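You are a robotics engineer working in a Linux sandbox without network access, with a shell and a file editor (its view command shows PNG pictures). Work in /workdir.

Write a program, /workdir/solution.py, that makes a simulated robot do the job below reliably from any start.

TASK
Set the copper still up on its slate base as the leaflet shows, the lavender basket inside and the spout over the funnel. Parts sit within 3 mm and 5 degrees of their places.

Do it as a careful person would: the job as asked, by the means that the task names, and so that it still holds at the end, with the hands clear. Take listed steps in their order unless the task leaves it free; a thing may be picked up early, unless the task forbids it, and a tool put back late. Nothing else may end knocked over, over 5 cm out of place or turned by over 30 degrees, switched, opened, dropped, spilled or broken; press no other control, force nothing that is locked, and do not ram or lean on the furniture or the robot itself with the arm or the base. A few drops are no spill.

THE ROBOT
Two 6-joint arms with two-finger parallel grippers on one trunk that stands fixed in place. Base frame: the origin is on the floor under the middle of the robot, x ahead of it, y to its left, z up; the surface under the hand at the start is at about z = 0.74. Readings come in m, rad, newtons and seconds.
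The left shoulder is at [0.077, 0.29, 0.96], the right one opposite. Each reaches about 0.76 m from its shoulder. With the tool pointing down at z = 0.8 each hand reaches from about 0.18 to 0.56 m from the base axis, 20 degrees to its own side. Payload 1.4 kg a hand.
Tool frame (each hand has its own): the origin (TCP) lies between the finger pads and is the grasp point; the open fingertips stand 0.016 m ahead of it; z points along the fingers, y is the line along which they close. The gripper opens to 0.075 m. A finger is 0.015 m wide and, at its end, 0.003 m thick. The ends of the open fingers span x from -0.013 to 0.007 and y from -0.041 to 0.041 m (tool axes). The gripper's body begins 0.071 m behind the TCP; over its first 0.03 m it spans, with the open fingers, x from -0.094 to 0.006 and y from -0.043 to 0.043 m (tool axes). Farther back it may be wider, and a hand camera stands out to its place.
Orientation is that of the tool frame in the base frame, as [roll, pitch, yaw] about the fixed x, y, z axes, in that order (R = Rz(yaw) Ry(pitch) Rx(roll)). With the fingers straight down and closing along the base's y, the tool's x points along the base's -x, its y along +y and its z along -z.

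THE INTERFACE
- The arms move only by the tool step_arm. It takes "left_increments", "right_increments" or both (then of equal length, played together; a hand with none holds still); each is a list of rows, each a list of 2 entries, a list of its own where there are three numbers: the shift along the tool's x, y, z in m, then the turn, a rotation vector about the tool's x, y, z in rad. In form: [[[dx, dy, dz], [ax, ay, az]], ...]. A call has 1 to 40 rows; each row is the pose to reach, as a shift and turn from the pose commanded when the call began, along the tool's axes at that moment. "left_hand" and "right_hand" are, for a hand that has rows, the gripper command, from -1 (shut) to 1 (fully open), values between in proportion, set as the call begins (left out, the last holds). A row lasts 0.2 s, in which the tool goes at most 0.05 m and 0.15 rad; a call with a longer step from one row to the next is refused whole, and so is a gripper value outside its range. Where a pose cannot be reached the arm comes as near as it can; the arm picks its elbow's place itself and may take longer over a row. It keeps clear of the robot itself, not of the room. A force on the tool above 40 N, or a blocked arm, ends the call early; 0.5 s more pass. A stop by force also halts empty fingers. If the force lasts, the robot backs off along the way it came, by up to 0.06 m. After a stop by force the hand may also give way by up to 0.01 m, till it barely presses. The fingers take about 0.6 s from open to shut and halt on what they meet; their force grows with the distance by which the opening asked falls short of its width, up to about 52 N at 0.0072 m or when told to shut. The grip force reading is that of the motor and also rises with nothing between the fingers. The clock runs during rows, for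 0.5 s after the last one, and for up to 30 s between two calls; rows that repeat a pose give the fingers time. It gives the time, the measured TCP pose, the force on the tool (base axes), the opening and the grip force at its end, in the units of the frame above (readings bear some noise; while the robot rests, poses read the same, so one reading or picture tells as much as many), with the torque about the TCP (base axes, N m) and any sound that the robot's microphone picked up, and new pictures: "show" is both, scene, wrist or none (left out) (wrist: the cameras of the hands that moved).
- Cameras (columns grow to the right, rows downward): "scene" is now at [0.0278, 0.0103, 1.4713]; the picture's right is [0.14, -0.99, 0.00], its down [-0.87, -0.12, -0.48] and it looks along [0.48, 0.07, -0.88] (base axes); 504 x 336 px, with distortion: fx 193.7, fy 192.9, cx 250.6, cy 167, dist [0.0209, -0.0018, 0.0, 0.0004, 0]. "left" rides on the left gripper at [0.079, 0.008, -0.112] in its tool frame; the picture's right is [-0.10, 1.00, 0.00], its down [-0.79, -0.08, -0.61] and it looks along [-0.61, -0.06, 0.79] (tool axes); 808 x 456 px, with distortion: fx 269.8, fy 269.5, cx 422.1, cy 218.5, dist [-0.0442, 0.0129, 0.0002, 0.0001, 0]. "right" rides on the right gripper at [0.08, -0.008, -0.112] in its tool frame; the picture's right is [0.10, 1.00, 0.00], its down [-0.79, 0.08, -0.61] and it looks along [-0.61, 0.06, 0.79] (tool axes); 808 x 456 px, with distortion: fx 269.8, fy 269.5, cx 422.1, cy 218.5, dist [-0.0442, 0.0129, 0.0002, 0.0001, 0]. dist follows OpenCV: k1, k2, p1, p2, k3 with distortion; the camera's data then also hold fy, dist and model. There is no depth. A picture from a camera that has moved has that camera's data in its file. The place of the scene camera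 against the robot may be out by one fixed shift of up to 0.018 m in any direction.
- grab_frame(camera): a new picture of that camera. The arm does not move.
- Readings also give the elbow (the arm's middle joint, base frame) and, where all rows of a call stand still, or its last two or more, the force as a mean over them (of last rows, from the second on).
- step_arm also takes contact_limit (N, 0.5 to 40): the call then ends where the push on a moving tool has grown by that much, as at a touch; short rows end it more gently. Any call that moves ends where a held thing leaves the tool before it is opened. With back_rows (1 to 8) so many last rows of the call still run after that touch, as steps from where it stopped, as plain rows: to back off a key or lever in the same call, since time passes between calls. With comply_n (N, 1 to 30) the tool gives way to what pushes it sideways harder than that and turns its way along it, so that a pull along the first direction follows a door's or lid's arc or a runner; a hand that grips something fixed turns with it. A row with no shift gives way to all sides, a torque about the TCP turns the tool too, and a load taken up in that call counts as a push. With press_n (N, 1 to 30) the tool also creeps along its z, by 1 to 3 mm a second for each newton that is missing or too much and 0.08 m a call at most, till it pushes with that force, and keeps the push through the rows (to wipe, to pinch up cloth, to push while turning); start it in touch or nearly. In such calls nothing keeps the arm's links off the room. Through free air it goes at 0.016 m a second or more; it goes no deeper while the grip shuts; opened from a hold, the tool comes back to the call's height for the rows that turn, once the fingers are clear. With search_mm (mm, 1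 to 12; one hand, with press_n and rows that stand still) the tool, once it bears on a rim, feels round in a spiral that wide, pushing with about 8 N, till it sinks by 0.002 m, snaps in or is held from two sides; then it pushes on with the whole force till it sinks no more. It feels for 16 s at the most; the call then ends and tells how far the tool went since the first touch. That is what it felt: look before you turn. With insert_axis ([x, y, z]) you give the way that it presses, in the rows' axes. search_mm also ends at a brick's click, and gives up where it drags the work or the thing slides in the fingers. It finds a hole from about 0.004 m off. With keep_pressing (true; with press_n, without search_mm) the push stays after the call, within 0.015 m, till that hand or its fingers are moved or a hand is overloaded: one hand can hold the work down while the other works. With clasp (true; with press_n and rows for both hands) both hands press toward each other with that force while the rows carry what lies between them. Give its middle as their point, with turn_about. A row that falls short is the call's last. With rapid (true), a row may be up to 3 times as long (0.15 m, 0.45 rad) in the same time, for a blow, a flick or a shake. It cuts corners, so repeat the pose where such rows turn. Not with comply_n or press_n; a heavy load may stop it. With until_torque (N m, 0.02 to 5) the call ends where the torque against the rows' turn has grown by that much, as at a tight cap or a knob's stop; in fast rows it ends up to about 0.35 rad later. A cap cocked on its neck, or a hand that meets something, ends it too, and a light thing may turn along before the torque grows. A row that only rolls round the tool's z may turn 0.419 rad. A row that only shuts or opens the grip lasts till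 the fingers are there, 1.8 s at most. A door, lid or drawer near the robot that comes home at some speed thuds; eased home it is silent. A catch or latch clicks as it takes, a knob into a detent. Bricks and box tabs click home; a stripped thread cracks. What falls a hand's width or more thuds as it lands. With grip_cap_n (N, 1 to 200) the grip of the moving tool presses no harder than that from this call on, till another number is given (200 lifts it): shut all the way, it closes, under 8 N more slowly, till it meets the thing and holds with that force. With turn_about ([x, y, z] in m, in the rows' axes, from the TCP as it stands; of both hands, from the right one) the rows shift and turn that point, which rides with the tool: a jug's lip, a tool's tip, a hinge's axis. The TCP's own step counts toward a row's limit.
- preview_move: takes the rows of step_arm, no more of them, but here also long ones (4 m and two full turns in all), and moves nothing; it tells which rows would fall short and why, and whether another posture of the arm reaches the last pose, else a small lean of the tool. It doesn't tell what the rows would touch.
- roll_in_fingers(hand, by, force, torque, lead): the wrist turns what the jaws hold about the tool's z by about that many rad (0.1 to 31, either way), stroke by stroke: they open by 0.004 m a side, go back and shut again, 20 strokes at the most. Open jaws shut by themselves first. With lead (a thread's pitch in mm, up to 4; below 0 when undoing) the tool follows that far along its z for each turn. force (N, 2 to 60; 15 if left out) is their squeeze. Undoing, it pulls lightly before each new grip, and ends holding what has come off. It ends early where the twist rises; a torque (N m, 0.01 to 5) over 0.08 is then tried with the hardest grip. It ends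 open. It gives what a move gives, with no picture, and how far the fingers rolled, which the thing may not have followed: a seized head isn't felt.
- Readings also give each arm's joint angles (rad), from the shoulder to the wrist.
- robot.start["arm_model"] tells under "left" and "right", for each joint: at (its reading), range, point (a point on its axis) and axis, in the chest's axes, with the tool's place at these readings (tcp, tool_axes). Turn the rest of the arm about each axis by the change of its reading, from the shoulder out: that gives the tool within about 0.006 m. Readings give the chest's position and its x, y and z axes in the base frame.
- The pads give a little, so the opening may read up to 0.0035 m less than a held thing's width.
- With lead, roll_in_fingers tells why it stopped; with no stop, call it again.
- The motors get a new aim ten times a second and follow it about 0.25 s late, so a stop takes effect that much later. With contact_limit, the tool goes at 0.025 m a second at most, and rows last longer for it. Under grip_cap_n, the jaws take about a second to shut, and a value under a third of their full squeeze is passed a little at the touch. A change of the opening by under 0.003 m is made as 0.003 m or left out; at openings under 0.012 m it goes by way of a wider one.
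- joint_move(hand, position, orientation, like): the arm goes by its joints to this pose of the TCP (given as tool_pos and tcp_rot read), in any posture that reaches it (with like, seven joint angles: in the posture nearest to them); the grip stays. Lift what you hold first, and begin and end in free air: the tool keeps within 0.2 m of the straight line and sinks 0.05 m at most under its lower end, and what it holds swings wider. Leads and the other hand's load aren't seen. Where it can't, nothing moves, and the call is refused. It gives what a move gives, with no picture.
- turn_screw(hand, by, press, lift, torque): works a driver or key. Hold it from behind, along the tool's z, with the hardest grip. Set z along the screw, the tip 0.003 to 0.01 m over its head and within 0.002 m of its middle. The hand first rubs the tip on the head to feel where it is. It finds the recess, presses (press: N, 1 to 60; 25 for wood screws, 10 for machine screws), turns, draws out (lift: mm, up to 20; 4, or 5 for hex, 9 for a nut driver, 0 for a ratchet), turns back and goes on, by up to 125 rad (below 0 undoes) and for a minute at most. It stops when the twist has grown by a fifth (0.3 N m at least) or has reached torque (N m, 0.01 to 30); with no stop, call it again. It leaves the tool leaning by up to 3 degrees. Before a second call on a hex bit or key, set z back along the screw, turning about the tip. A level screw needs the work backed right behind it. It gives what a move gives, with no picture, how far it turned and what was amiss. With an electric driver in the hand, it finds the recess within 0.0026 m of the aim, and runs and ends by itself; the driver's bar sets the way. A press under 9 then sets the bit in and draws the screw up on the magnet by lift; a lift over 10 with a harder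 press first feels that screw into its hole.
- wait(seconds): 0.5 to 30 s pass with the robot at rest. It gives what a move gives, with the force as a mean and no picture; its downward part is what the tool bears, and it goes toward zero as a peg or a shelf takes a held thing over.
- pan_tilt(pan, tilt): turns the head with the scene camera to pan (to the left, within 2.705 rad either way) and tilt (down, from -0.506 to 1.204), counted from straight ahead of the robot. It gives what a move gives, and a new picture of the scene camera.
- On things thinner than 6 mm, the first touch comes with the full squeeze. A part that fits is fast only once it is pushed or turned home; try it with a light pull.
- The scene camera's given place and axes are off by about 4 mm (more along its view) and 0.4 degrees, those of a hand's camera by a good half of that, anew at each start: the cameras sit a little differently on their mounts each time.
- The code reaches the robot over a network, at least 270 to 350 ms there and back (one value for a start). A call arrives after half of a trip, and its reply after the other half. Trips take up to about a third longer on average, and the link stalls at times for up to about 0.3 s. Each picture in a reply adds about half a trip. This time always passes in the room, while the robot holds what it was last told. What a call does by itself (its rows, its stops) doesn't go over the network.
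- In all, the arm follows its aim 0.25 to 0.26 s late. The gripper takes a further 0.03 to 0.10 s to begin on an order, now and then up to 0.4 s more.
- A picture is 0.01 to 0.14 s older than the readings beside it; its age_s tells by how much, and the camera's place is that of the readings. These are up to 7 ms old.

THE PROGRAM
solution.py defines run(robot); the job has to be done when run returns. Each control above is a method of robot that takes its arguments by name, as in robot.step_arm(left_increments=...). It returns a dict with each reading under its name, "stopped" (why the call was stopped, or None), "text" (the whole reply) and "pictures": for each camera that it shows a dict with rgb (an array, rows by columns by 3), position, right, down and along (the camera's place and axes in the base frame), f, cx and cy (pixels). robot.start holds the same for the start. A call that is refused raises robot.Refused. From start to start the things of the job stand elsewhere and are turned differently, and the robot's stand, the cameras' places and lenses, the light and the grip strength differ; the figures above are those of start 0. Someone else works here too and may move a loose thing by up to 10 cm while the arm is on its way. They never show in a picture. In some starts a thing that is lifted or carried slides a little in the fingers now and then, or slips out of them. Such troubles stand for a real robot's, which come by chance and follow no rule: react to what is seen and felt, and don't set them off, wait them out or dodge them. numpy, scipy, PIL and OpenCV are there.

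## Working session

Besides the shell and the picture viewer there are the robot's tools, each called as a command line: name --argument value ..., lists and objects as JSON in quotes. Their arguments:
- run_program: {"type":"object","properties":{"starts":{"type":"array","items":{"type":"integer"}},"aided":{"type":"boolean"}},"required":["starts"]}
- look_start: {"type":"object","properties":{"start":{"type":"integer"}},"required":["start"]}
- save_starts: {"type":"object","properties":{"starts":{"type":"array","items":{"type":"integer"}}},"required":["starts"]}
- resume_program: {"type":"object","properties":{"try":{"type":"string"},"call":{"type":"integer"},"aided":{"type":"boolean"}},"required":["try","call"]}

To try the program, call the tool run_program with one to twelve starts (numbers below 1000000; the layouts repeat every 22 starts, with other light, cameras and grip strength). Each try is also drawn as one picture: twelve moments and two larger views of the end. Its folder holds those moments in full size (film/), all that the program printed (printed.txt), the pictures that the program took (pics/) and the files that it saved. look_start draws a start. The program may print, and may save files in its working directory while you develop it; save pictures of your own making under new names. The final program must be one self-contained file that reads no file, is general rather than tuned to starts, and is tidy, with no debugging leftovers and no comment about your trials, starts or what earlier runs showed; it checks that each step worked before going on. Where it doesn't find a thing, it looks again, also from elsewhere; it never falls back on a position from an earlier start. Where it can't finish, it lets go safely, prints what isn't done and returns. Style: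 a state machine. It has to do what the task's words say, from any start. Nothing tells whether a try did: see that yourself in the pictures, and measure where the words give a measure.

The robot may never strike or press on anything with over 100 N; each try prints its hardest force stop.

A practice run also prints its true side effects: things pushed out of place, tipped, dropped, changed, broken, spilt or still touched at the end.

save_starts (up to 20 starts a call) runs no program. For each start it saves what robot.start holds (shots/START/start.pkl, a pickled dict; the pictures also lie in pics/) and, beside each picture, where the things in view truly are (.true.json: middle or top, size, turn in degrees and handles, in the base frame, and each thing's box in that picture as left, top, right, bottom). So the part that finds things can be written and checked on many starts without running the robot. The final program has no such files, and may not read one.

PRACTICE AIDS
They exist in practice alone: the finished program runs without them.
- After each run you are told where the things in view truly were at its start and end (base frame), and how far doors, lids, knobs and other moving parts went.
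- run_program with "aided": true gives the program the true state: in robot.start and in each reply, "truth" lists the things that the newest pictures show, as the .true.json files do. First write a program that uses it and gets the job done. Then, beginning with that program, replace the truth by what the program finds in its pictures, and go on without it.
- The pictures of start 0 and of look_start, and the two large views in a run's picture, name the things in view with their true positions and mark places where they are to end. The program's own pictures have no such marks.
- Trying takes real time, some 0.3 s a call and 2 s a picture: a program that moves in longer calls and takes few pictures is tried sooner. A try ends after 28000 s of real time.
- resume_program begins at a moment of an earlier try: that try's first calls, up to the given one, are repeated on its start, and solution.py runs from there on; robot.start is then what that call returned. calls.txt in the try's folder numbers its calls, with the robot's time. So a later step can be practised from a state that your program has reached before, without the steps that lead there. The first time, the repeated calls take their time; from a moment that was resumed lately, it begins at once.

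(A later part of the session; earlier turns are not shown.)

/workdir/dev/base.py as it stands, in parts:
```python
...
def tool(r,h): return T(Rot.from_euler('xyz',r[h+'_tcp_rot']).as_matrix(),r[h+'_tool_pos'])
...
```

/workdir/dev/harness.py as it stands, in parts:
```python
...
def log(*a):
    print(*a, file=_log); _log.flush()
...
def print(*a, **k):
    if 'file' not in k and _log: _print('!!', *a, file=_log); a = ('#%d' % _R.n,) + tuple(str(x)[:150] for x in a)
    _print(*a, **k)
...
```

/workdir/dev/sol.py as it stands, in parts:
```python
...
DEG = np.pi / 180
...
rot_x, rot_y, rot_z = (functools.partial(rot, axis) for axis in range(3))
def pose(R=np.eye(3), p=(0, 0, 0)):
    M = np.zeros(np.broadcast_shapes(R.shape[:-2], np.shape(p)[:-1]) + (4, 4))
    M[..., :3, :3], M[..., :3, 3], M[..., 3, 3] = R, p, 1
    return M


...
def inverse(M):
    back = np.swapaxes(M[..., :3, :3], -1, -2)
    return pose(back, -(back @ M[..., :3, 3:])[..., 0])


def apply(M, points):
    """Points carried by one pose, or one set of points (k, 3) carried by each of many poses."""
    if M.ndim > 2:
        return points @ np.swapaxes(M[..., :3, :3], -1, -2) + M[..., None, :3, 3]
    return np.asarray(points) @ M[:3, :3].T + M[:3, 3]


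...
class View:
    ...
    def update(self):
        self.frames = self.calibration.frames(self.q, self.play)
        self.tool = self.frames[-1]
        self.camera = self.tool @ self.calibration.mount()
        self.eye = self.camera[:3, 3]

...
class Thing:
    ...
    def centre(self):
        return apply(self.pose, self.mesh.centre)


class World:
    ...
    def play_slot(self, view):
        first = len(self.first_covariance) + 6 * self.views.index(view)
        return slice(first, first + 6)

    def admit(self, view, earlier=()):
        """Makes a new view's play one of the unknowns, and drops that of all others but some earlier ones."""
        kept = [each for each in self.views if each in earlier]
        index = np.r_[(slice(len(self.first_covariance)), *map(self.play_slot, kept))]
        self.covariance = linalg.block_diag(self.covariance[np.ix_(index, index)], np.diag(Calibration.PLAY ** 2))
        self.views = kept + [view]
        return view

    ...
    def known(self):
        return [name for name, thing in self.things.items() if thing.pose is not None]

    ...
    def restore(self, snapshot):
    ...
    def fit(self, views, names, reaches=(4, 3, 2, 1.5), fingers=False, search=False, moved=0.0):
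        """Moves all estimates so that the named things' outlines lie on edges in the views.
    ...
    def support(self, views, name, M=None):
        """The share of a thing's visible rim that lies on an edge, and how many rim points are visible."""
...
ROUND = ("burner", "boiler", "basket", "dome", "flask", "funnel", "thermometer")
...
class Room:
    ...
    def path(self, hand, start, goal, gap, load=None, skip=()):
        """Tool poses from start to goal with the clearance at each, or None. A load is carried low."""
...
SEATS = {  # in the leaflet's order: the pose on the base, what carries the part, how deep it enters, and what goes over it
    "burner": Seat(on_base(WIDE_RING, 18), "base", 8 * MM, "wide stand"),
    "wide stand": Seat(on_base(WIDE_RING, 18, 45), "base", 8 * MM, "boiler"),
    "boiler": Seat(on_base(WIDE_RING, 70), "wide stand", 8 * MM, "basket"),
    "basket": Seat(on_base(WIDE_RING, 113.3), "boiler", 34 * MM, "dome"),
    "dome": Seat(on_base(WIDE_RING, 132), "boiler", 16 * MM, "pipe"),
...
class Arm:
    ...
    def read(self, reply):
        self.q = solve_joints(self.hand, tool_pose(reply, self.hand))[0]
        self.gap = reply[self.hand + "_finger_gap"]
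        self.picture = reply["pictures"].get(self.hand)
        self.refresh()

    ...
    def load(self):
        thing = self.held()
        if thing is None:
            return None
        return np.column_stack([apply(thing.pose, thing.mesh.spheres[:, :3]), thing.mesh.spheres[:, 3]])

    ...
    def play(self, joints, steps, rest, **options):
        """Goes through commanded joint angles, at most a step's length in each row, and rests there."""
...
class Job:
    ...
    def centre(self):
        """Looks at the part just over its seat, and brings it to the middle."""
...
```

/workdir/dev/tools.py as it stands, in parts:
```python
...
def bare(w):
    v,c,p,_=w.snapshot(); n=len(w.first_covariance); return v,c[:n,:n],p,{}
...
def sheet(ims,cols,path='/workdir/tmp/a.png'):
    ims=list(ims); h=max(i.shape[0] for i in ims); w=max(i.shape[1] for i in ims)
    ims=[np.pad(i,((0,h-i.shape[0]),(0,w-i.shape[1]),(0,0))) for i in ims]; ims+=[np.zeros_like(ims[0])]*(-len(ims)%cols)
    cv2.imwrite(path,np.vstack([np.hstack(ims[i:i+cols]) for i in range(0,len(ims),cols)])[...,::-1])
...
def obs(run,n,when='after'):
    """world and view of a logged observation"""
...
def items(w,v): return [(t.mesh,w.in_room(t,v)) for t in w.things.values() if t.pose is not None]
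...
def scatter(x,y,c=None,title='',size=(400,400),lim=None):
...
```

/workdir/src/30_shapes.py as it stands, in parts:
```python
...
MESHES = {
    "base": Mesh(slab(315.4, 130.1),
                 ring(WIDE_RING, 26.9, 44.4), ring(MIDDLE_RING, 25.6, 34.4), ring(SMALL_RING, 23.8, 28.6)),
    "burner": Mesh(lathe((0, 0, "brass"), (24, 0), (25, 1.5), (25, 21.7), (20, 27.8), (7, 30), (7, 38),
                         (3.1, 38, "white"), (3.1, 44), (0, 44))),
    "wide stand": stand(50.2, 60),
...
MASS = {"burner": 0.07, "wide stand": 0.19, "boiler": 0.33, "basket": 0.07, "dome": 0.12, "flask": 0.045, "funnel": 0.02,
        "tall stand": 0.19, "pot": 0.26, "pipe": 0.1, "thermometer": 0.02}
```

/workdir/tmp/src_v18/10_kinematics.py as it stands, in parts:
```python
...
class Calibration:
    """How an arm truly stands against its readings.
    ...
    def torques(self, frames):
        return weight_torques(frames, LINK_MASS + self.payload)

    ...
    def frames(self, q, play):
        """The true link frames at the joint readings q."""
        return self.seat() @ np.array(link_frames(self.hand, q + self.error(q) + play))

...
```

View /workdir/tmp/a.png

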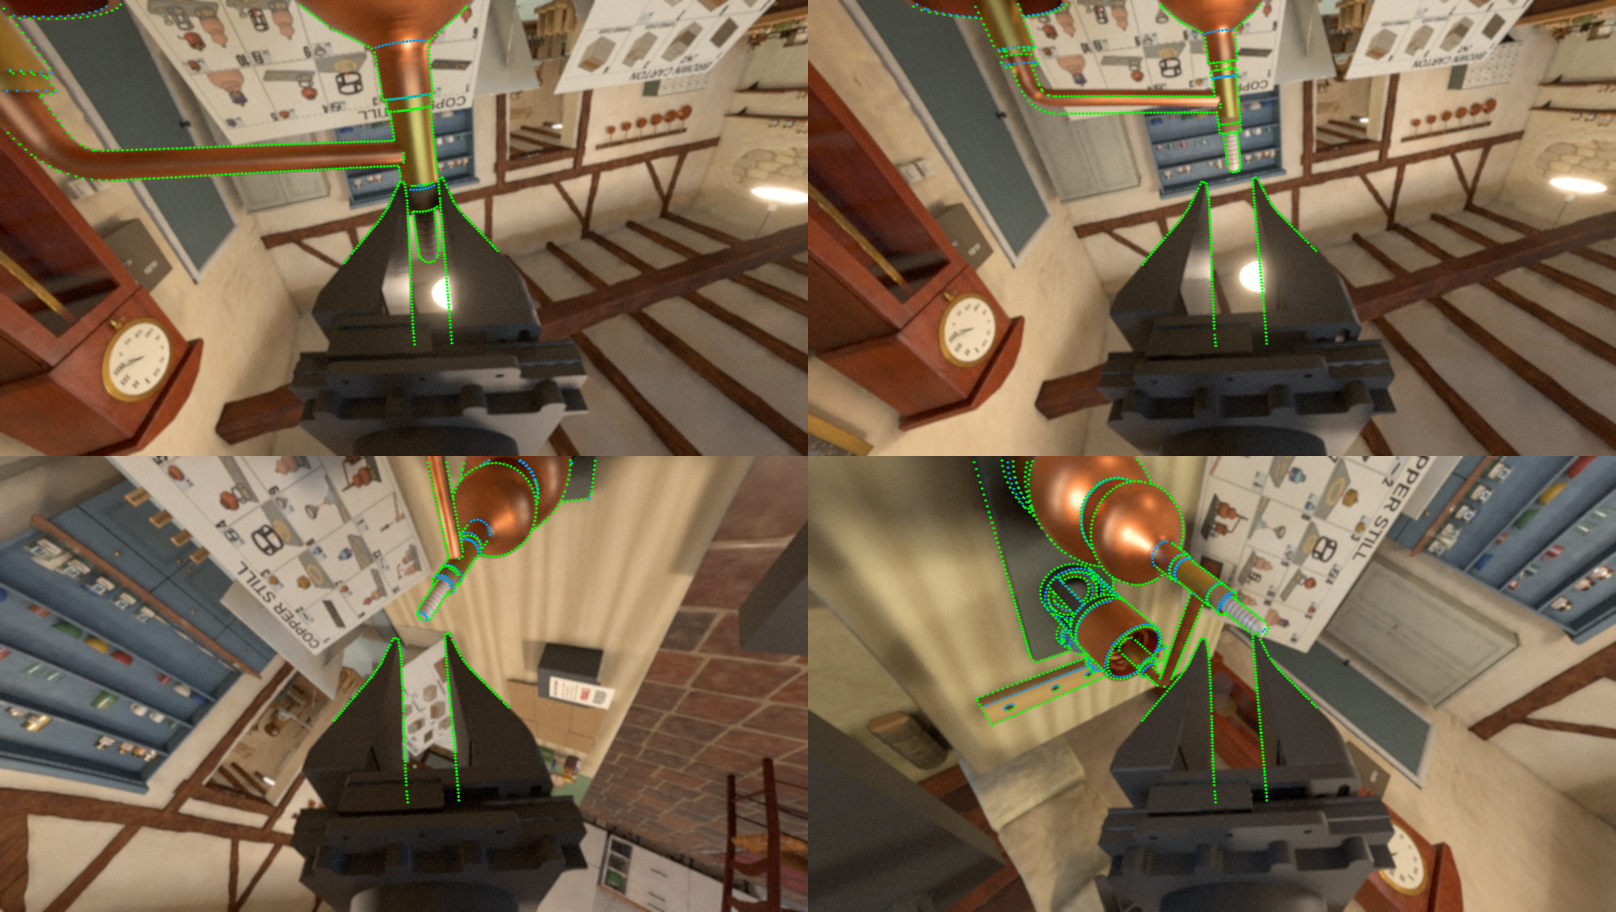

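```bash
cd /workdir && sed -n '/^class Calibration/,$p' src/10_kinematics.py; cat > tmp/pl.py <<'E'
from tools import *
rows=[]
for r in sorted(glob.glob('/workdir/runs/02[3-6]_start*')):
    for f in sorted(glob.glob(r+'/obs*.pkl')):
        o=pickle.load(open(f,'rb')); h=o['hand']; c=Calibration(h); c.values=o['after'][0][h]
        t=o['after'][2].get(o['name'],(None,None))
        c.payload=((6,MASS[o['name']],apply(t[0],MESHES[o['name']].mass_centre)),) if t[1]==h else ()
        tq=c.torques(c.frames(o['q'],o['play']))
        rows.append((os.path.basename(r),int(f[-8:-4]),h,o['q'],o['play'],tq,t[1]==h))
pickle.dump(rows,open('/workdir/tmp/pl.pkl','wb'))
P=np.array([r[4] for r in rows])/DEG; T=np.array([r[5] for r in rows]); print(P.std(0),len(P))
sheet([scatter(T[:,j],P[:,j],[r[6] for r in rows],'joint %d'%(j+1),(520,400),((T[:,j].min()-1e-3,T[:,j].max()+1e-3),(-.6,.6))) for j in range(6)],3)
for r in rows:
    if r[0]=='026_start99' and 240<r[1]<270: print(r[1],r[3],r[5],r[4]/DEG)
E
./py tmp/pl.py
```

```text
class Calibration:
    """How an arm truly stands against its readings.

    The values are joint offsets (6), sag per torque (4), the camera's seat (6) and the trunk's (6).
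    The play is what the latest picture showed beyond these.
    """

    USUAL = np.r_[np.array([0, 0.5, -0.58, 0.3, 0, 0, 0.04, 0.03, 0.5, 1.36]) * DEG,
                  [0] * 8, -1.8 * MM, 0, -0.8 * DEG, 0]
    SPREAD = np.r_[np.array([0.5, 0.35, 0.4, 2.8, 1.7, 3.3, 0.02, 0.02, 0.1, 0.12]) * DEG,
                   np.array([1.6, 1.6, 4.2]) * MM, [0.22 * DEG] * 3, [1.4 * MM] * 3, [0.07 * DEG] * 3]
    TRUNK_SPREAD = np.array([0, 0, 1.3 * MM, 0.2 * DEG, 0.27 * DEG, 0])
    PLAY = np.array([0.08, 0.05, 0.06, 0.1, 0.1, 0.12]) * DEG
    CHEST = np.array([0, 0, 0.96])
    ZEROED_AT = np.array([0, 0.25, 1.6, np.pi - 1.85, 0, 0])
    STOP_BEYOND = 0.03

    def __init__(self, hand):
        self.hand = hand
        self.values = self.USUAL.copy()
        self.play = np.zeros(6)
        self.payload = ()

    def torques(self, frames):
        return weight_torques(frames, LINK_MASS + self.payload)

    def error(self, q):
        return self.values[:6] + np.r_[0, self.values[6:10], 0] * self.torques(link_frames(self.hand, q))

    def trunk(self):
        return pose(turn(self.values[19:22]), self.CHEST + self.values[16:19]) @ shift(*-self.CHEST)

    def seat(self):
        """Where the arm of the readings stands: on the trunk, and shifted so that its offsets cancel in one posture."""
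        read, true = forward(self.hand, self.ZEROED_AT + np.outer((0, 1), self.values[:6]))[:, :3, 3]
        return self.trunk() @ shift(*read - true)

    def seat_twists(self):
        """Columns: how each joint offset shifts the seat."""
        frames = link_frames(self.hand, self.ZEROED_AT)
        twists = joint_twists(frames)
        return np.vstack([np.cross(frames[-1][:3, 3], twists[3:].T).T - twists[:3], np.zeros((3, 6))])

    def mount(self):
        return MOUNT[self.hand] @ pose(turn(self.values[13:16]), self.values[10:13])

    def frames(self, q, play):
        """The true link frames at the joint readings q."""
        return self.seat() @ np.array(link_frames(self.hand, q + self.error(q) + play))

    def solve(self, M):
        """The true joint angles for true tool poses, and their margin to the readings' limits and the joints' stops."""
        q, margin = solve_joints(self.hand, inverse(self.seat()) @ M, self.values[:6])
        return q, np.minimum(margin, solve_joints(self.hand, inverse(self.trunk()) @ M)[1] + self.STOP_BEYOND)

    def joints_for(self, M):
        """The joint readings at which the tool truly has the pose M."""
        q = self.solve(M)[0] - self.play
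        return q - self.error(q - self.error(q))
[0.08 0.02 0.03 0.06 0.06 0.05] 2256
245 [-0.57 -0.54  2.61 -0.31 -0.83 -0.2 ] [-0.02  2.09  6.12  1.34  0.1  -0.  ] [-0.18  0.04  0.08  0.06  0.16 -0.24]
253 [-0.57 -0.51  2.68 -0.41 -0.85 -0.19] [-0.02  2.18  5.97  1.33  0.1  -0.  ] [-0.11  0.04  0.06  0.04  0.13 -0.06]
260 [-1.13 -0.69  2.55  0.49 -1.34 -0.84] [-0.02  0.68  5.59  0.75  0.35 -0.  ] [-0.05 -0.01 -0.03  0.   -0.07  0.07]
261 [-0.4  -0.25  1.66  1.2  -0.47 -1.71] [-0.02  3.1   5.05  0.67  0.16  0.02] [-0.14 -0.02 -0.13 -0.47  0.01 -0.02]
263 [-0.41 -0.63  2.21  0.62 -0.2   0.89] [-0.01  1.23  5.81  1.13  0.08 -0.02] [ 0.12 -0.01 -0.    0.05 -0.03 -0.07]
267 [-0.77  0.54  1.19  1.31  0.03  1.74] [-0.11  8.9   4.88  0.06  0.02 -0.  ] [ 0.11 -0.02 -0.01  0.06 -0.11  0.04]
268 [-0.95  0.08  2.03  0.45 -0.31  0.77] [-0.09  6.    5.37  0.69  0.15 -0.02] [ 0.11 -0.02  0.03  0.03  0.01 -0.05]
269 [-0.39 -1.11  2.71  0.54 -0.01  1.47] [ 0.   -1.06  5.9   1.21  0.02 -0.03] [ 0.03 -0.07 -0.12 -0.17  0.01 -0.1 ]
```

View /workdir/tmp/a.png

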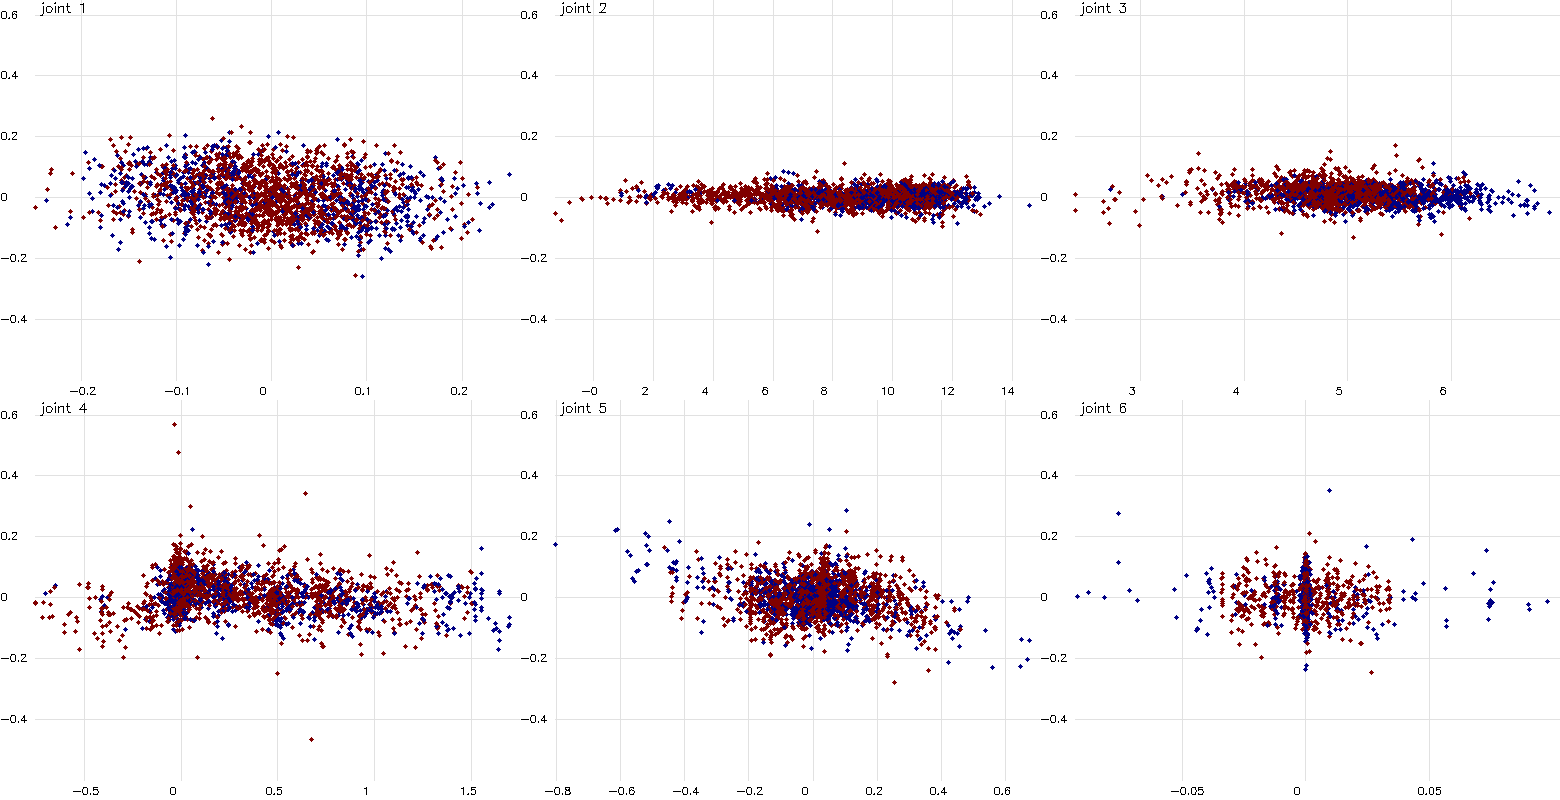

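```bash
cd /workdir && cat > tmp/pl2.py <<'E'
from tools import *
run=sys.argv[1]
for n in map(int,sys.argv[3:]):
    w,v=obs(run,n); w0,_=obs(run,int(sys.argv[2])); s=bare(w0); w.restore(s); th=w.things['thermometer']; th.pose=None; th.holder=None
    for k in (1,3,8):
        w.restore(s); th.pose=None; th.holder=None; v.play[:]=0; v.update(); w.admit(v); sl=w.play_slot(v); w.covariance[sl,sl]*=k*k
        w.fit([v],w.known(),search=True,fingers=True)
        print(n,k,v.play/DEG,[(x,round(w.support([v],x)[0],2),w.support([v],x)[1]) for x in w.known() if w.support([v],x)[1]>25])
E
./py tmp/pl2.py 026_start99 253 260 261 263 | sed 's/np.float64//g; s/np.int64//g' | cut -c1-250; sed -n 1,50p src/10_kinematics.py; grep -n "def " dev/harness.py
```

```text
260 1 [-0.    0.02 -0.02 -0.04 -0.07  0.05] [('dome', (0.38), (48)), ('pot', (0.35), (54)), ('pipe', (0.6), (176))]
260 3 [-0.36 -0.02 -0.38 -0.22 -0.76  0.64] [('dome', (0.87), (45)), ('pot', (0.63), (43)), ('pipe', (0.92), (172))]
260 8 [-0.88  0.03  0.01 -0.51 -1.48  0.5 ] [('dome', (0.89), (44)), ('pot', (0.74), (43)), ('pipe', (0.88), (171))]
261 1 [-0.15 -0.03 -0.16 -0.47 -0.04  0.03] [('dome', (0.66), (79)), ('pipe', (0.63), (95))]
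261 3 [-0.41 -0.07 -0.31 -0.56 -0.12  0.4 ] [('dome', (0.73), (78)), ('pipe', (0.79), (92))]
261 8 [-0.46 -0.1  -0.27 -0.69 -0.08  0.83] [('dome', (0.79), (80)), ('pipe', (0.78), (94))]
263 1 [ 0.05 -0.03 -0.04 -0.09 -0.04  0.  ] [('base', (0.88), (116)), ('wide stand', (0.72), (39)), ('boiler', (0.95), (39)), ('dome', (0.88), (114)), ('tall stand', (0.66), (139)), ('pot', (0.8), (124)), ('pipe', (0.82), (136)), ('block', (0.89), (8
263 3 [ 0.09 -0.1  -0.01 -0.13  0.    0.04] [('base', (0.9), (115)), ('wide stand', (0.67), (39)), ('boiler', (0.97), (37)), ('dome', (0.88), (114)), ('tall stand', (0.72), (137)), ('pot', (0.81), (124)), ('pipe', (0.82), (137)), ('block', (0.88), (8
263 8 [ 0.11 -0.16  0.05 -0.18  0.03  0.05] [('base', (0.91), (115)), ('wide stand', (0.74), (39)), ('boiler', (0.97), (37)), ('dome', (0.88), (115)), ('tall stand', (0.72), (138)), ('pot', (0.78), (123)), ('pipe', (0.83), (137)), ('block', (0.88), (
# ---------------------------------------------------------------- the arms

SHOULDER = {"left": np.array([0.06, 0.3, 0.96]), "right": np.array([0.06, -0.3, 0.96])}
UPPER_ARM, FOREARM, WRIST = 0.264, np.array([-0.06, 0, 0.245]), 0.074
HAND = np.array([0.044, 0, 0.1663])
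JOINT_AXIS = (2, 1, 1, 1, 0, 2)
JOINT_LOW = np.array([-2.58, -1.536, 0.035, -1.536, -1.536, -2.059])
JOINT_HIGH = np.array([2.58, 2.059, 3.054, 1.536, 1.536, 2.059])
LINK_MASS = ((1, 1.2, (0, 0, 0.13)), (2, 0.9, (-0.05, 0, 0.12)), (3, 0.45, (0, 0, 0.06)),
             (4, 0.35, (0, 0, 0)), (5, 0.7, (0.005, 0, 0.07)))
MOUNT = {"left": pose(turn(np.array([-28.44, -31.36, 91.77]) * DEG), (0.0796, 0.0078, -0.1119)),
         "right": pose(turn(np.array([-30.56, -27.73, 81.10]) * DEG), (0.0796, -0.0078, -0.1123))}


def link_frames(hand, q):
    """For joint angles (..., 6): the frame after each joint, then the tool's."""
    frames = [np.eye(4)]
    for k, origin in enumerate((SHOULDER[hand], (0.02, 0, 0), (0, 0, UPPER_ARM), FOREARM, (0, 0, WRIST), (0, 0, 0))):
        frames.append(frames[-1] @ pose(rot(JOINT_AXIS[k], q[..., k]), origin))
    return frames[1:] + [frames[-1] @ shift(*HAND)]


def forward(hand, q):
    return link_frames(hand, q)[-1]


def solve_joints(hand, M, offsets=0.0):
    """Joint angles for tool poses (..., 4, 4) and how far they stay from every limit (rad)."""
    R = M[..., :3, :3]
    wrist = M[..., :3, 3] - R @ HAND - SHOULDER[hand]
    yaw = np.arctan2(wrist[..., 1], wrist[..., 0])
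    c, s = np.cos(yaw)[..., None], np.sin(yaw)[..., None]
    ahead, aside = c * R[..., 0, :] + s * R[..., 1, :], c * R[..., 1, :] - s * R[..., 0, :]
    pitch = np.arctan2(ahead[..., 2], R[..., 2, 2]) % (2 * np.pi)
    x = np.hypot(wrist[..., 0], wrist[..., 1]) - 0.02 - WRIST * np.sin(pitch)
    z = wrist[..., 2] - WRIST * np.cos(pitch)
    length = np.linalg.norm(FOREARM)
    cos_elbow = (x * x + z * z - UPPER_ARM ** 2 - length ** 2) / (2 * UPPER_ARM * length)
    elbow = np.arccos(np.clip(cos_elbow, -1, 1))
    q1 = np.arctan2(x, z) - np.arctan2(length * np.sin(elbow), UPPER_ARM + length * np.cos(elbow))
    q2 = elbow - np.arctan2(FOREARM[0], FOREARM[2])
    q = np.stack([yaw, q1, q2, pitch - q1 - q2, np.arcsin(np.clip(-aside[..., 2], -1, 1)),
                  np.arctan2(aside[..., 0], aside[..., 1])], -1)
    margin = np.minimum(q - offsets - JOINT_LOW, JOINT_HIGH - q + offsets).min(-1)
    return q, np.minimum(margin, np.where(cos_elbow < 1, elbow - 0.25, 0.75 - cos_elbow))


def joint_twists(frames):
    """Columns: the motion (shift at the origin, turn) that each joint gives to the hand."""
    axes = np.array([F[:3, k] for F, k in zip(frames, JOINT_AXIS)])
10:    def __init__(s, r): s.r, s.start, s.Refused, s.n, s.truth, s.last = r, r.start, r.Refused, 0, {}, r.start
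11:    def __getattr__(s, k):
12:        def call(**kw):
23:def log(*a):
26:def _send2(self, poses, picture=False, gap=None):
35:def _follow2(self, *a, **k):
41:def _line2(self, goal, *a, **k):
46:def _travel2(self, goal, *a, **k):
51:def _bare(w):
53:def _observe2(self, arm, earlier=(), retake=True):
67:def _state(job):
71:def _sc(self, H):
75:def _enter2(self, state):
87:def print(*a, **k):
90:def run(robot):
```

```bash
cd /workdir && sed -n 9,50p dev/harness.py | cut -c1-330; sed -n 257,265p runs/026_start99/calls.txt | cut -c1-200; ./py -c "
from tools import *
C=pickle.load(open('/workdir/runs/026_start99/calls.pkl','rb')); print(type(C[0]), len(C))
for c in C[256:263]: print(str(c)[:50] if 0 else [ (type(x).__name__, (list(x.keys())[:30] if isinstance(x,dict) else x if not hasattr(x,'__len__') or isinstance(x,str) else len(x))) for x in (c if not isinstance(c,dict) else [c])]); break
"
```

```text
class _Robot:
    def __init__(s, r): s.r, s.start, s.Refused, s.n, s.truth, s.last = r, r.start, r.Refused, 0, {}, r.start
    def __getattr__(s, k):
        def call(**kw):
            s.n += 1; rep = getattr(s.r, k)(**kw); s.last = rep
            extra = [l for l in rep.get('text', '').split('\n') if l.split(':')[0] not in s.start and l.strip() and 'mean' not in l and 'allow a turn' not in l]
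            if _CFG.get('full'): log('FULL', {k: v for k, v in rep.items() if k not in ('pictures', 'truth')}, kw)
            if extra: log('   TEXT', ' / '.join(extra)[:600])
            if s.n > _CFG.get('until', 9999): raise _Done
            for t in rep.get('truth', []):
                if t['name'] in _NAMES: s.truth[_NAMES[t['name']]] = dict(t, call=s.n)
            return rep
        return call
_S = ['']; _log = None; _R = None; _calls = []; _obs = [0]
def log(*a):
    print(*a, file=_log); _log.flush()
_send = Arm.send
def _send2(self, poses, picture=False, gap=None):
    q0, c0 = self.q.copy(), solve_joints(self.hand, self.command)[0]
    try: _send(self, poses, picture, gap)
    finally:
        r = _R.last; h = self.hand; t = self.held()
        _calls.append(dict(n=_R.n, h=h, q0=q0, c0=c0, cmd=solve_joints(h, poses)[0], q=self.q.copy(), held=t and t.name, com=apply(t.pose, t.mesh.mass_centre) if t else (0, 0, 0), free=getattr(self, 'free', None), state=_S[0], gap=self.gap, force=r[h + '_force'], by=[f.name for f in traceback.extract_stack()[-5:-1]]))
        log('   #%d %s rows %d lag(mrad) %s F %s gap %.1f' % (_R.n, h[0], len(poses), ((solve_joints(h, self.command)[0] - self.q) * 1e3).round().astype(int), np.round(r[h + '_force']).astype(int), self.gap * 1e3))
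Arm.send = _send2
_follow = Arm.follow
def _follow2(self, *a, **k):
    self.free = k.get('free', True)
    try: _follow(self, *a, **k)
    finally: self.free = None
Arm.follow = _follow2
_line = Arm.line
def _line2(self, goal, *a, **k):
    _line(self, goal, *a, **k); t = self.held()
    log('      miss', self.miss(goal, FINGERTIP if t is None else t.pose[:3, 3]) * 1e3, '%.1fdeg' % (np.linalg.norm(turn_vector(goal[:3, :3] @ self.tool[:3, :3].T)) / DEG))
Arm.line = _line2
_travel = Arm.travel
def _travel2(self, goal, *a, **k):
    _travel(self, goal, *a, **k); log('      miss [travel] %.1f' % (self.error(goal) * 1e3))
    if self.error(goal) > 3.5e-3: log('   FAR #%d %.1f' % (_R.n, self.error(goal) * 1e3))
Arm.travel = _travel2
_observe = Job.observe
257 651.7 s step_arm
258 652.9 s step_arm
259 655.8 s step_arm
260 657.5 s step_arm
261 661.9 s step_arm
262 668.4 s step_arm
263 670.4 s step_arm
264 672.7 s step_arm
265 673.8 s step_arm
<class 'dict'> 272
[('dict', ['n', 'h', 'q0', 'c0', 'cmd', 'q', 'held', 'com', 'free', 'state', 'gap', 'force', 'by'])]
```

```bash
cd /workdir && ./py -c "
from tools import *
np.set_printoptions(precision=3)
C=pickle.load(open('/workdir/runs/026_start99/calls.pkl','rb'))
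for c in C[257:263]:
    print(c['n'],'from',c['q0'],'to',c['q'],c['force'])
    if c['n'] in(259,261): print(c['cmd'][-6:])
w,v=obs('026_start99',260)
for n in (253,260,261):
    w,v=obs('026_start99',n); print(n,v.tool[:3,3],v.tool[:3,2],v.eye,[F[:3,3] for F in v.frames[1:5]])
"; grep -n -i "TEXT" runs/026_start99/log.txt | tail -5 | cut -c1-300
```

```text
258 from [-0.571 -0.483  2.705 -0.469 -0.847 -0.196] to [-0.57  -0.482  2.704 -0.46  -0.847 -0.197] [0.7, 0.1, -1.7]
259 from [-0.57  -0.482  2.704 -0.46  -0.847 -0.197] to [-1.126 -0.694  2.553  0.506 -1.339 -0.843] [-1.0, -2.1, 1.4]
[[-0.881 -0.716  2.689 -0.05  -1.141 -0.398]
 [-0.959 -0.736  2.664  0.077 -1.211 -0.487]
 [-1.041 -0.73   2.622  0.247 -1.28  -0.623]
 [-1.128 -0.692  2.559  0.478 -1.345 -0.829]
 [-1.128 -0.692  2.559  0.478 -1.345 -0.829]
 [-1.128 -0.692  2.559  0.478 -1.345 -0.829]]
260 from [-1.126 -0.694  2.553  0.506 -1.339 -0.843] to [-1.126 -0.692  2.552  0.494 -1.34  -0.836] [-1.7, -1.9, 1.6]
261 from [-1.126 -0.692  2.552  0.494 -1.34  -0.836] to [-0.403 -0.251  1.661  1.205 -0.467 -1.705] [-2.2, 0.9, -1.4]
[[-0.549 -0.394  1.941  1.007 -0.662 -1.487]
 [-0.498 -0.345  1.845  1.083 -0.596 -1.566]
 [-0.451 -0.298  1.751  1.158 -0.532 -1.645]
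 [-0.406 -0.25   1.659  1.23  -0.47  -1.724]
 [-0.406 -0.25   1.659  1.23  -0.47  -1.724]
 [-0.406 -0.25   1.659  1.23  -0.47  -1.724]]
262 from [-0.403 -0.251  1.661  1.205 -0.467 -1.705] to [-0.412 -0.629  2.213  0.615 -0.201  0.888] [0.4, 0.3, 0.5]
263 from [-0.412 -0.629  2.213  0.615 -0.201  0.888] to [-0.412 -0.629  2.213  0.615 -0.201  0.888] [1.0, -0.3, 0.7]
253 [0.391 0.237 1.005] [ 0.949  0.261 -0.178] [0.272 0.214 0.95 ] [array([0.092, 0.293, 0.957]), array([-0.017,  0.361,  1.188]), array([0.181, 0.233, 1.098]), array([0.241, 0.194, 1.078])]
260 [0.287 0.207 1.02 ] [ 0.948  0.266 -0.177] [0.169 0.184 0.965] [array([0.083, 0.285, 0.957]), array([0.008, 0.435, 1.161]), array([0.116, 0.207, 1.148]), array([0.138, 0.164, 1.092])]
261 [0.362 0.213 1.1  ] [ 0.549  0.239 -0.801] [0.29  0.118 1.158] [array([0.092, 0.295, 0.958]), array([0.03 , 0.32 , 1.213]), array([0.243, 0.227, 1.313]), array([0.274, 0.214, 1.247])]
```

```bash
cd /workdir && cat tmp/ev.py | cut -c1-250; sed -n 51,110p dev/harness.py | cut -c1-420
```

```text
from tools import *
for r in sorted(sum([glob.glob(f'runs/{p}*/') for p in sys.argv[1:]],[])):
    if not os.path.exists(r+'log.txt'): continue
    last={}; held=set(); out=[]
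    for f in sorted(glob.glob(r+'obs*.pkl')):
        o=pickle.load(open(f,'rb')); n=int(f[-8:-4])
        for k,(M,h) in o['after'][2].items():
            if h: held.add(k)
        for k,t in o['truth'].items():
            c=np.array(t['centre'])
            if k in last and k not in held and np.linalg.norm(c-last[k][0])>.008 and c[2]<.8 and last[k][0][2]<.8: out.append('#%d-%d(%s) %s %s->%s yaw %d->%d tilt %d'%(last[k][2],n,o['name'][:5],k,last[k][0]*1e3,c*1e3,last[k][1],t['yaw'],t['tilt']))
            last[k]=(c,t['yaw'],n)
    print(r[5:-1],out,[l.strip()[3:40] for l in open(r+'log.txt') if l.startswith('!!') and 'set up' not in l][:4])
def _bare(w):
    v, c, p, _ = w.snapshot(); n = len(w.first_covariance); return v, c[:n, :n], p, {}
def _observe2(self, arm, earlier=(), retake=True):
    before, tools, pic, gap = _bare(self.world), dict(self.world.tools), arm.picture, arm.gap
    c0 = {n: self.things[n].centre() for n in self.world.known()}; t0 = time.time()
    n0 = _R.n; v = _observe(self, arm, earlier, retake)
    if _R.n != n0: return v
    ok, jpg = cv2.imencode('.png', pic['rgb'])
    pickle.dump(dict(hand=arm.hand, q=arm.q, gap=gap, pic=dict(pic, rgb=jpg), before=before, after=_bare(self.world), play=v.play, tools=tools, truth={k: t for k, t in _R.truth.items() if t['call'] == _R.n}, name=self.name), open('obs%04d.pkl' % _R.n, 'wb'))
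    s = []
    for n in self.world.known():
        sh, c = self.world.support([v], n); d = np.linalg.norm(self.things[n].centre() - c0[n]) * 1e3
        if c >= 15 and (n == self.name or sh < .6 or d > 1): s.append('%s %.2f/%d d%.1f' % (n[:5], sh, c, d))
    log('   OBS #%d' % _R.n, '|'.join(s), 'play', v.play / DEG * 10, 'missing', list(self.missing), '%.1fs' % (time.time() - t0))
    return v
Job.observe = _observe2
def _state(job):
    d = {k: v for k, v in job.__dict__.items() if k not in ('world', 'things', 'room', 'planner', 'arms', 'move', 'last_view')}
    return dict(job=d, move=job.move and tuple(job.move), world=_bare(job.world), play={h: a.calibration.play for h, a in job.arms.items()}, cmd={h: a.command for h, a in job.arms.items()}, edges=(job.room.near_edge, job.room.right_edge), n=_R.n, giver=job.giver)
_set_clutter = Room.set_clutter
def _sc(self, H):
    np.save('clutter.npy', H); _set_clutter(self, H)
Room.set_clutter = _sc
_enter = Job.enter
def _enter2(self, state):
    nm = _S[0] = state.__name__
    if nm not in ('survey', 'take_stock'): pickle.dump(dict(_state(self), state=nm), open('state%04d_%s.pkl' % (_R.n, nm), 'wb'))
    if nm == 'plan' and self.name == _CFG.get('stop'): return None
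    m = self.move
    log('%s %s #%d t=%.0f real %.0f' % (nm.upper(), self.name, _R.n, _R.last['time_s'], time.time() - _T0), '' if nm != 'approach' else '%s %s cost %.1f lean %.0f/%.0f' % (m.hand, m.onto, m.cost, angle_between((self.part.pose @ m.grasp['tool'])[:3, 2], -Z) / DEG, angle_between((m.goal @ m.grasp['tool'])[:3, 2], -Z) / DEG))
    if nm == 'check' and self.part.pose is not None and m.onto == 'seat':
        off = inverse(self.place(self.name)) @ self.part.pose; c = self.part.mesh.centre * (self.name == 'pipe', 0, 1)
        log('   SITS', (apply(off, c) - c) * 1e3, 'tilt %.1f yaw %.1f' % (angle_between(off[:3, 2], Z) / DEG, heading(off[:3, 0]) / DEG))
    return _enter(self, state)
Job.enter = _enter2
_print = print
def print(*a, **k):
    if 'file' not in k and _log: _print('!!', *a, file=_log); a = ('#%d' % _R.n,) + tuple(str(x)[:150] for x in a)
    _print(*a, **k)
def run(robot):
    global _log, _R, _T0
    _log = open('log.txt', 'w'); _R = _Robot(robot); _T0 = time.time(); job = Job(_R); state = job.survey
    if _CFG.get('resume'):
        s = pickle.load(open(_CFG['resume'], 'rb')); job.__dict__.update(s['job']); job.move = s['move'] and Move(*s['move']); job.world.restore((*s['world'][:3], {}))
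        job.room.near_edge, job.room.right_edge = s['edges']; job.room.set_clutter(np.load(os.path.dirname(_CFG['resume']) + '/clutter.npy')); _R.n = s['n']
        for h, a in job.arms.items(): a.command = s['cmd'][h]; a.calibration.play = s['play'][h]; a.refresh()
        state = getattr(job, s['state']); job.last_view = type('V', (), dict(eye=np.zeros(3))); job.__dict__.pop('giver', 0)
        if s.get('giver'): v = job.world.steady = View.__new__(View); a = job.arms[s['giver']]; v.hand, v.tool, v.gap = a.hand, a.tool, a.gap
    try:
        while state is not None: state = job.enter(state)
        if 'truth' in _R.start:
            _R.pan_tilt(pan=0.0, tilt=1.0); T = _R.truth; b = T['base']; Mb = inverse(pose(rot_z(b['yaw'] * DEG), (*b['centre'][:2], .74))); s = []; bad = []
            for k in SEATS:
                if k not in T: continue
                c = MESHES[k].centre.copy(); c[2] = {'flask': .028, 'boiler': .038, 'dome': .041, 'basket': .029}.get(k, c[2]); per = 90 if 'stand' in k else 360
                yaw = 0 if k in ROUND else (T[k]['yaw'] - b['yaw'] + per / 2) % per - per / 2
                e = (apply(Mb, np.array(T[k]['centre'])) - SEATS[k].pose[:3, 3] - rot_z(yaw * DEG) @ c) * 1e3
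                s.append('%s(%.0f,%.0f,%.0f|%.0f,%d)' % (k[:4], *e, yaw, T[k]['tilt']))
                if np.linalg.norm(e) > 2.6 or abs(yaw) > 3 or T[k]['tilt'] > 3: bad.append(s[-1])
            log('TRUE', *s); _print('TRUE over 2.6mm/3deg:', *bad)
```

```bash
cd /workdir && cat > tmp/tr.py <<'E'
from tools import *
import re
D=collections.defaultdict(list)
for r in sorted(sum([glob.glob(f'/workdir/runs/{p}*/log.txt') for p in sys.argv[1:]],[])):
    L=open(r).read()
    if 'set up' not in L: continue
    m=[l for l in L.split('\n') if l.startswith('TRUE')]
    if not m: continue
    E=pickle.load(open(os.path.dirname(r)+'/end.pkl','rb')); P=E['world'][2]
    full={k[:4].strip():k for k in SEATS}
    for k,*v in re.findall(r'(\w+)\((-?\d+),(-?\d+),(-?\d+)\|(-?\d+),(\d+)\)',m[0]):
        n=full[k]; off=inverse(P['base'][0]@SEATS[n].pose)@P[n][0]; c=MESHES[n].centre
        e=(SEATS[n].pose[:3,:3]@(apply(off,c)-c))*1e3
        D[n].append([float(x) for x in v]+list(e))
for k,v in D.items():
    v=np.array(v); print('%-12s'%k,len(v),'true mean',v[:,:5].mean(0),'sd',v[:,:4].std(0),'| est mean',v[:,5:].mean(0),'sd',v[:,5:7].std(0),'maxr %.1f'%np.hypot(v[:,5],v[:,6]).max(),'| est-true sd',(v[:,5:7]-v[:,:2]).std(0))
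E
./py tmp/tr.py 023 024 025 026
```

```text
burner       31 true mean [0.16 0.   0.   0.   0.  ] sd [1.14 0.84 0.   0.  ] | est mean [-0.03  0.07  0.81] sd [0.63 0.57] maxr 1.6 | est-true sd [0.88 0.72]
wide stand   31 true mean [0.61 0.   0.   0.1  0.  ] sd [1.07 0.98 0.   0.69] | est mean [0.34 0.22 0.59] sd [0.7  0.72] maxr 2.0 | est-true sd [0.81 0.67]
boiler       31 true mean [ 0.65 -0.1   0.    0.    0.  ] sd [1.12 1.03 0.   0.  ] | est mean [ 0.43 -0.15  0.4 ] sd [0.72 0.97] maxr 2.6 | est-true sd [0.73 0.77]
basket       31 true mean [ 0.65 -0.23  0.    0.    0.  ] sd [1.23 1.24 0.   0.  ] | est mean [ 0.1  -0.16  0.55] sd [0.68 0.78] maxr 2.1 | est-true sd [0.89 0.89]
dome         31 true mean [0.19 0.   0.   0.   0.  ] sd [1.18 1.02 0.   0.  ] | est mean [-0.03 -0.16  0.62] sd [0.67 0.83] maxr 2.7 | est-true sd [1.01 0.89]
flask        31 true mean [-0.26  0.1   0.    0.    0.  ] sd [0.95 0.59 0.   0.  ] | est mean [ 0.04 -0.03  1.67] sd [0.61 0.55] maxr 1.4 | est-true sd [0.57 0.64]
funnel       31 true mean [-0.03  0.26  0.    0.    0.  ] sd [0.9 0.8 0.  0. ] | est mean [0.12 0.02 1.12] sd [0.69 0.65] maxr 2.1 | est-true sd [0.63 0.51]
tall stand   31 true mean [0.39 0.29 0.   0.1  0.  ] sd [1.04 0.77 0.   0.39] | est mean [0.18 0.25 0.49] sd [0.65 0.7 ] maxr 1.9 | est-true sd [0.78 0.57]
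pot          31 true mean [-0.74  0.13  0.   -0.19  0.  ] sd [0.91 1.01 0.   1.33] | est mean [-0.2  -0.07  0.71] sd [0.57 0.81] maxr 2.5 | est-true sd [0.63 0.71]
pipe         31 true mean [ 0.19  0.23  0.   -0.03  0.  ] sd [1.09 1.21 0.   0.74] | est mean [-0.01 -0.01  0.87] sd [0.57 0.59] maxr 1.5 | est-true sd [1.01 1.04]
thermometer  31 true mean [0.39 0.26 0.   0.   0.  ] sd [1.24 1.34 0.   0.  ] | est mean [-0.19  0.04  0.9 ] sd [0.68 0.93] maxr 2.3 | est-true sd [1.02 1.05]
```

```bash
cd /workdir && sed -n 111,120p dev/harness.py | cut -c1-300; ls runs/026_start99 | grep -v "^obs\|^state"; cat > tmp/tr2.py <<'E'
from tools import *
D=collections.defaultdict(list)
for r in sorted(sum([glob.glob(f'/workdir/runs/{p}*/log.txt') for p in sys.argv[1:]],[])):
    if 'set up' not in open(r).read(): continue
    r=os.path.dirname(r); T={}; Bs=[]
    for f in sorted(glob.glob(r+'/obs*.pkl')):
        o=pickle.load(open(f,'rb')); T.update(o['truth'])
        if 'base' in o['truth']: Bs.append(o['truth']['base']['centre'])
    b=T['base']; c=np.array(b['centre'][:2]); g=np.array([.005,-.0025]); snap=np.round((c-g)/.05)*.05+g
    exact=b['yaw']==-90 and np.abs(snap-c).max()<.0007
    if not exact: print(r[-14:],b['centre'],b['yaw']); continue
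    P=o['after'][2]; Mb=inverse(pose(rot_z(-90*DEG),(*snap,.74)))
    for n in SEATS:
        if n not in T: continue
        cc=MESHES[n].centre.copy(); cc[0]=.0165 if n=='pot' else cc[0]; yaw=0 if n in ROUND or 'stand' in n else T[n]['yaw']+90
        e=(apply(Mb,np.array(T[n]['centre']))-SEATS[n].pose[:3,3]-rot_z(yaw*DEG)@cc)[:2]*1e3
        off=inverse(P['base'][0]@SEATS[n].pose)@P[n][0]; k=MESHES[n].centre*(n=='pipe',0,1)
        D[n].append(np.r_[e,(SEATS[n].pose[:3,:3]@(apply(off,k)-k))[:2]*1e3])
for k,v in D.items():
    v=np.array(v); print('%-12s'%k,len(v),'true mean',v[:,:2].mean(0),'sd',v[:,:2].std(0),'r',np.sort(np.hypot(*v[:,:2].T))[-3:],'| est mean',v[:,2:].mean(0),'sd',v[:,2:].std(0),'| est-true',(v[:,2:]-v[:,:2]).mean(0),(v[:,2:]-v[:,:2]).std(0))
E
./py tmp/tr2.py 023 024 025 026
```

```text
    except _Done: pass
    finally:
        pickle.dump(_calls, open('calls.pkl', 'wb')); pickle.dump(dict(_state(job), state='end'), open('end.pkl', 'wb')); log('END real %.0f' % (time.time() - _T0))
calls.pkl
calls.txt
clutter.npy
end.pkl
film
film.png
log.txt
pics
printed.txt
solution.py
ns/023_start45 [0.349, -0.001, 0.753] 117.0
ns/023_start46 [0.461, 0.097, 0.753] 176.0
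ns/023_start47 [0.369, 0.082, 0.753] -90.0
ns/023_start48 [0.473, 0.057, 0.753] -9.0
ns/023_start62 [0.386, -0.025, 0.753] 38.0
ns/023_start64 [0.34, 0.04, 0.753] -92.0
ns/024_start66 [0.45, 0.047, 0.753] 171.0
ns/024_start71 [0.39, -0.042, 0.753] -93.0
ns/024_start73 [0.301, 0.053, 0.753] -101.0
ns/024_start82 [0.326, -0.011, 0.753] 89.0
ns/024_start85 [0.45, -0.007, 0.753] -89.0
ns/025_start65 [0.512, 0.06, 0.753] -91.0
ns/025_start78 [0.403, 0.031, 0.753] -92.0
ns/025_start80 [0.344, 0.034, 0.753] 2.0
ns/025_start81 [0.356, 0.044, 0.753] -86.0
ns/025_start83 [0.416, 0.011, 0.753] -88.0
ns/025_start84 [0.386, -0.025, 0.753] 38.0
ns/025_start86 [0.34, 0.04, 0.753] -92.0
ns/026_start89 [0.349, -0.001, 0.753] 117.0
ns/026_start90 [0.461, 0.097, 0.753] 176.0
ns/026_start91 [0.369, 0.082, 0.753] -90.0
burner       10 true mean [0.2 0.1] sd [0.87 0.54] r [1.41 1.41 1.41] | est mean [0.04 0.08] sd [0.65 0.6 ] | est-true [-0.16 -0.02] [0.5  0.53]
wide stand   10 true mean [ 0.7 -0. ] sd [0.9  0.77] r [1.41 2.   2.24] | est mean [0.49 0.18] sd [0.73 0.9 ] | est-true [-0.21  0.18] [0.38 0.56]
boiler       10 true mean [0.9 0.2] sd [0.7 0.6] r [1.41 2.   2.24] | est mean [ 0.81 -0.38] sd [0.73 0.68] | est-true [-0.09 -0.58] [0.32 0.17]
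basket       10 true mean [ 0.8 -0.2] sd [0.6  0.98] r [1.41 2.   2.24] | est mean [ 0.39 -0.54] sd [0.41 0.79] | est-true [-0.41 -0.34] [0.45 0.4 ]
dome         10 true mean [0.3 0.4] sd [0.64 0.92] r [1.41 1.41 2.  ] | est mean [ 0.13 -0.21] sd [0.7  0.71] | est-true [-0.17 -0.61] [0.52 0.42]
flask        10 true mean [-0.3 -0.1] sd [0.98 0.3 ] r [1.1  1.1  1.35] | est mean [-0.16 -0.1 ] sd [0.69 0.45] | est-true [ 0.14 -0.  ] [0.38 0.34]
funnel       10 true mean [-0.3  0.3] sd [0.75 0.64] r [1.49 1.49 1.49] | est mean [-0.04  0.16] sd [0.92 0.52] | est-true [ 0.26 -0.14] [0.43 0.25]
tall stand   10 true mean [0.1 0.3] sd [0.83 0.64] r [1.41 1.41 1.41] | est mean [0.04 0.36] sd [0.63 0.73] | est-true [-0.06  0.06] [0.38 0.19]
pot          10 true mean [-0.1   1.03] sd [0.8  0.88] r [1.38 1.8  3.62] | est mean [-0.29  0.7 ] sd [0.66 0.79] | est-true [-0.2  -0.33] [0.44 0.33]
pipe         10 true mean [0.11 0.66] sd [0.7  1.15] r [1.41 1.78 3.22] | est mean [-0.04  0.39] sd [0.59 0.49] | est-true [-0.14 -0.26] [0.42 1.12]
thermometer  10 true mean [0.2 1.2] sd [0.75 1.08] r [2.24 2.24 3.  ] | est mean [-0.16  0.1 ] sd [0.55 1.08] | est-true [-0.36 -1.1 ] [0.56 0.51]
```

```bash
cd /workdir && sed -i 's/^        D\[n\].append(np.r_\[e,\(.*\)$/        D[n].append(np.r_[e,\1\n        if np.hypot(*e)>2.1: print("  ",r[-11:],n,D[n][-1],T[n]["centre"],T[n]["yaw"],T[n]["call"])/' tmp/tr2.py && sed -i 's/if not exact: print(r\[-14:\],b\[.centre.\],b\[.yaw.\]); continue/if not exact: continue/' tmp/tr2.py && ./py tmp/tr2.py 023 024 025 026 | grep start
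```

```text
   023_start50 boiler [ 2.   -1.    1.31 -1.73] [0.454, -0.012, 0.848] -71.0 264
   023_start52 pot [1.5  3.29 0.45 2.37] [0.408, -0.118, 0.885] -91.0 213
   023_start55 basket [2.   1.   1.43 0.65] [0.406, 0.238, 0.882] 132.0 195
   023_start55 thermometer [1.   2.   0.92 1.12] [0.407, 0.239, 1.012] 86.0 195
   024_start79 pipe [0.01 3.22 0.06 0.7 ] [0.457, 0.07, 0.956] -91.0 287
   024_start79 thermometer [-0.    3.    0.09  1.39] [0.458, 0.14, 1.012] 78.0 287
   026_start79 thermometer [1.   2.   0.42 0.77] [0.457, 0.139, 1.012] 4.0 296
   026_start94 wide stand [ 2.   -1.    1.31 -0.78] [0.454, -0.012, 0.788] -90.0 466
```

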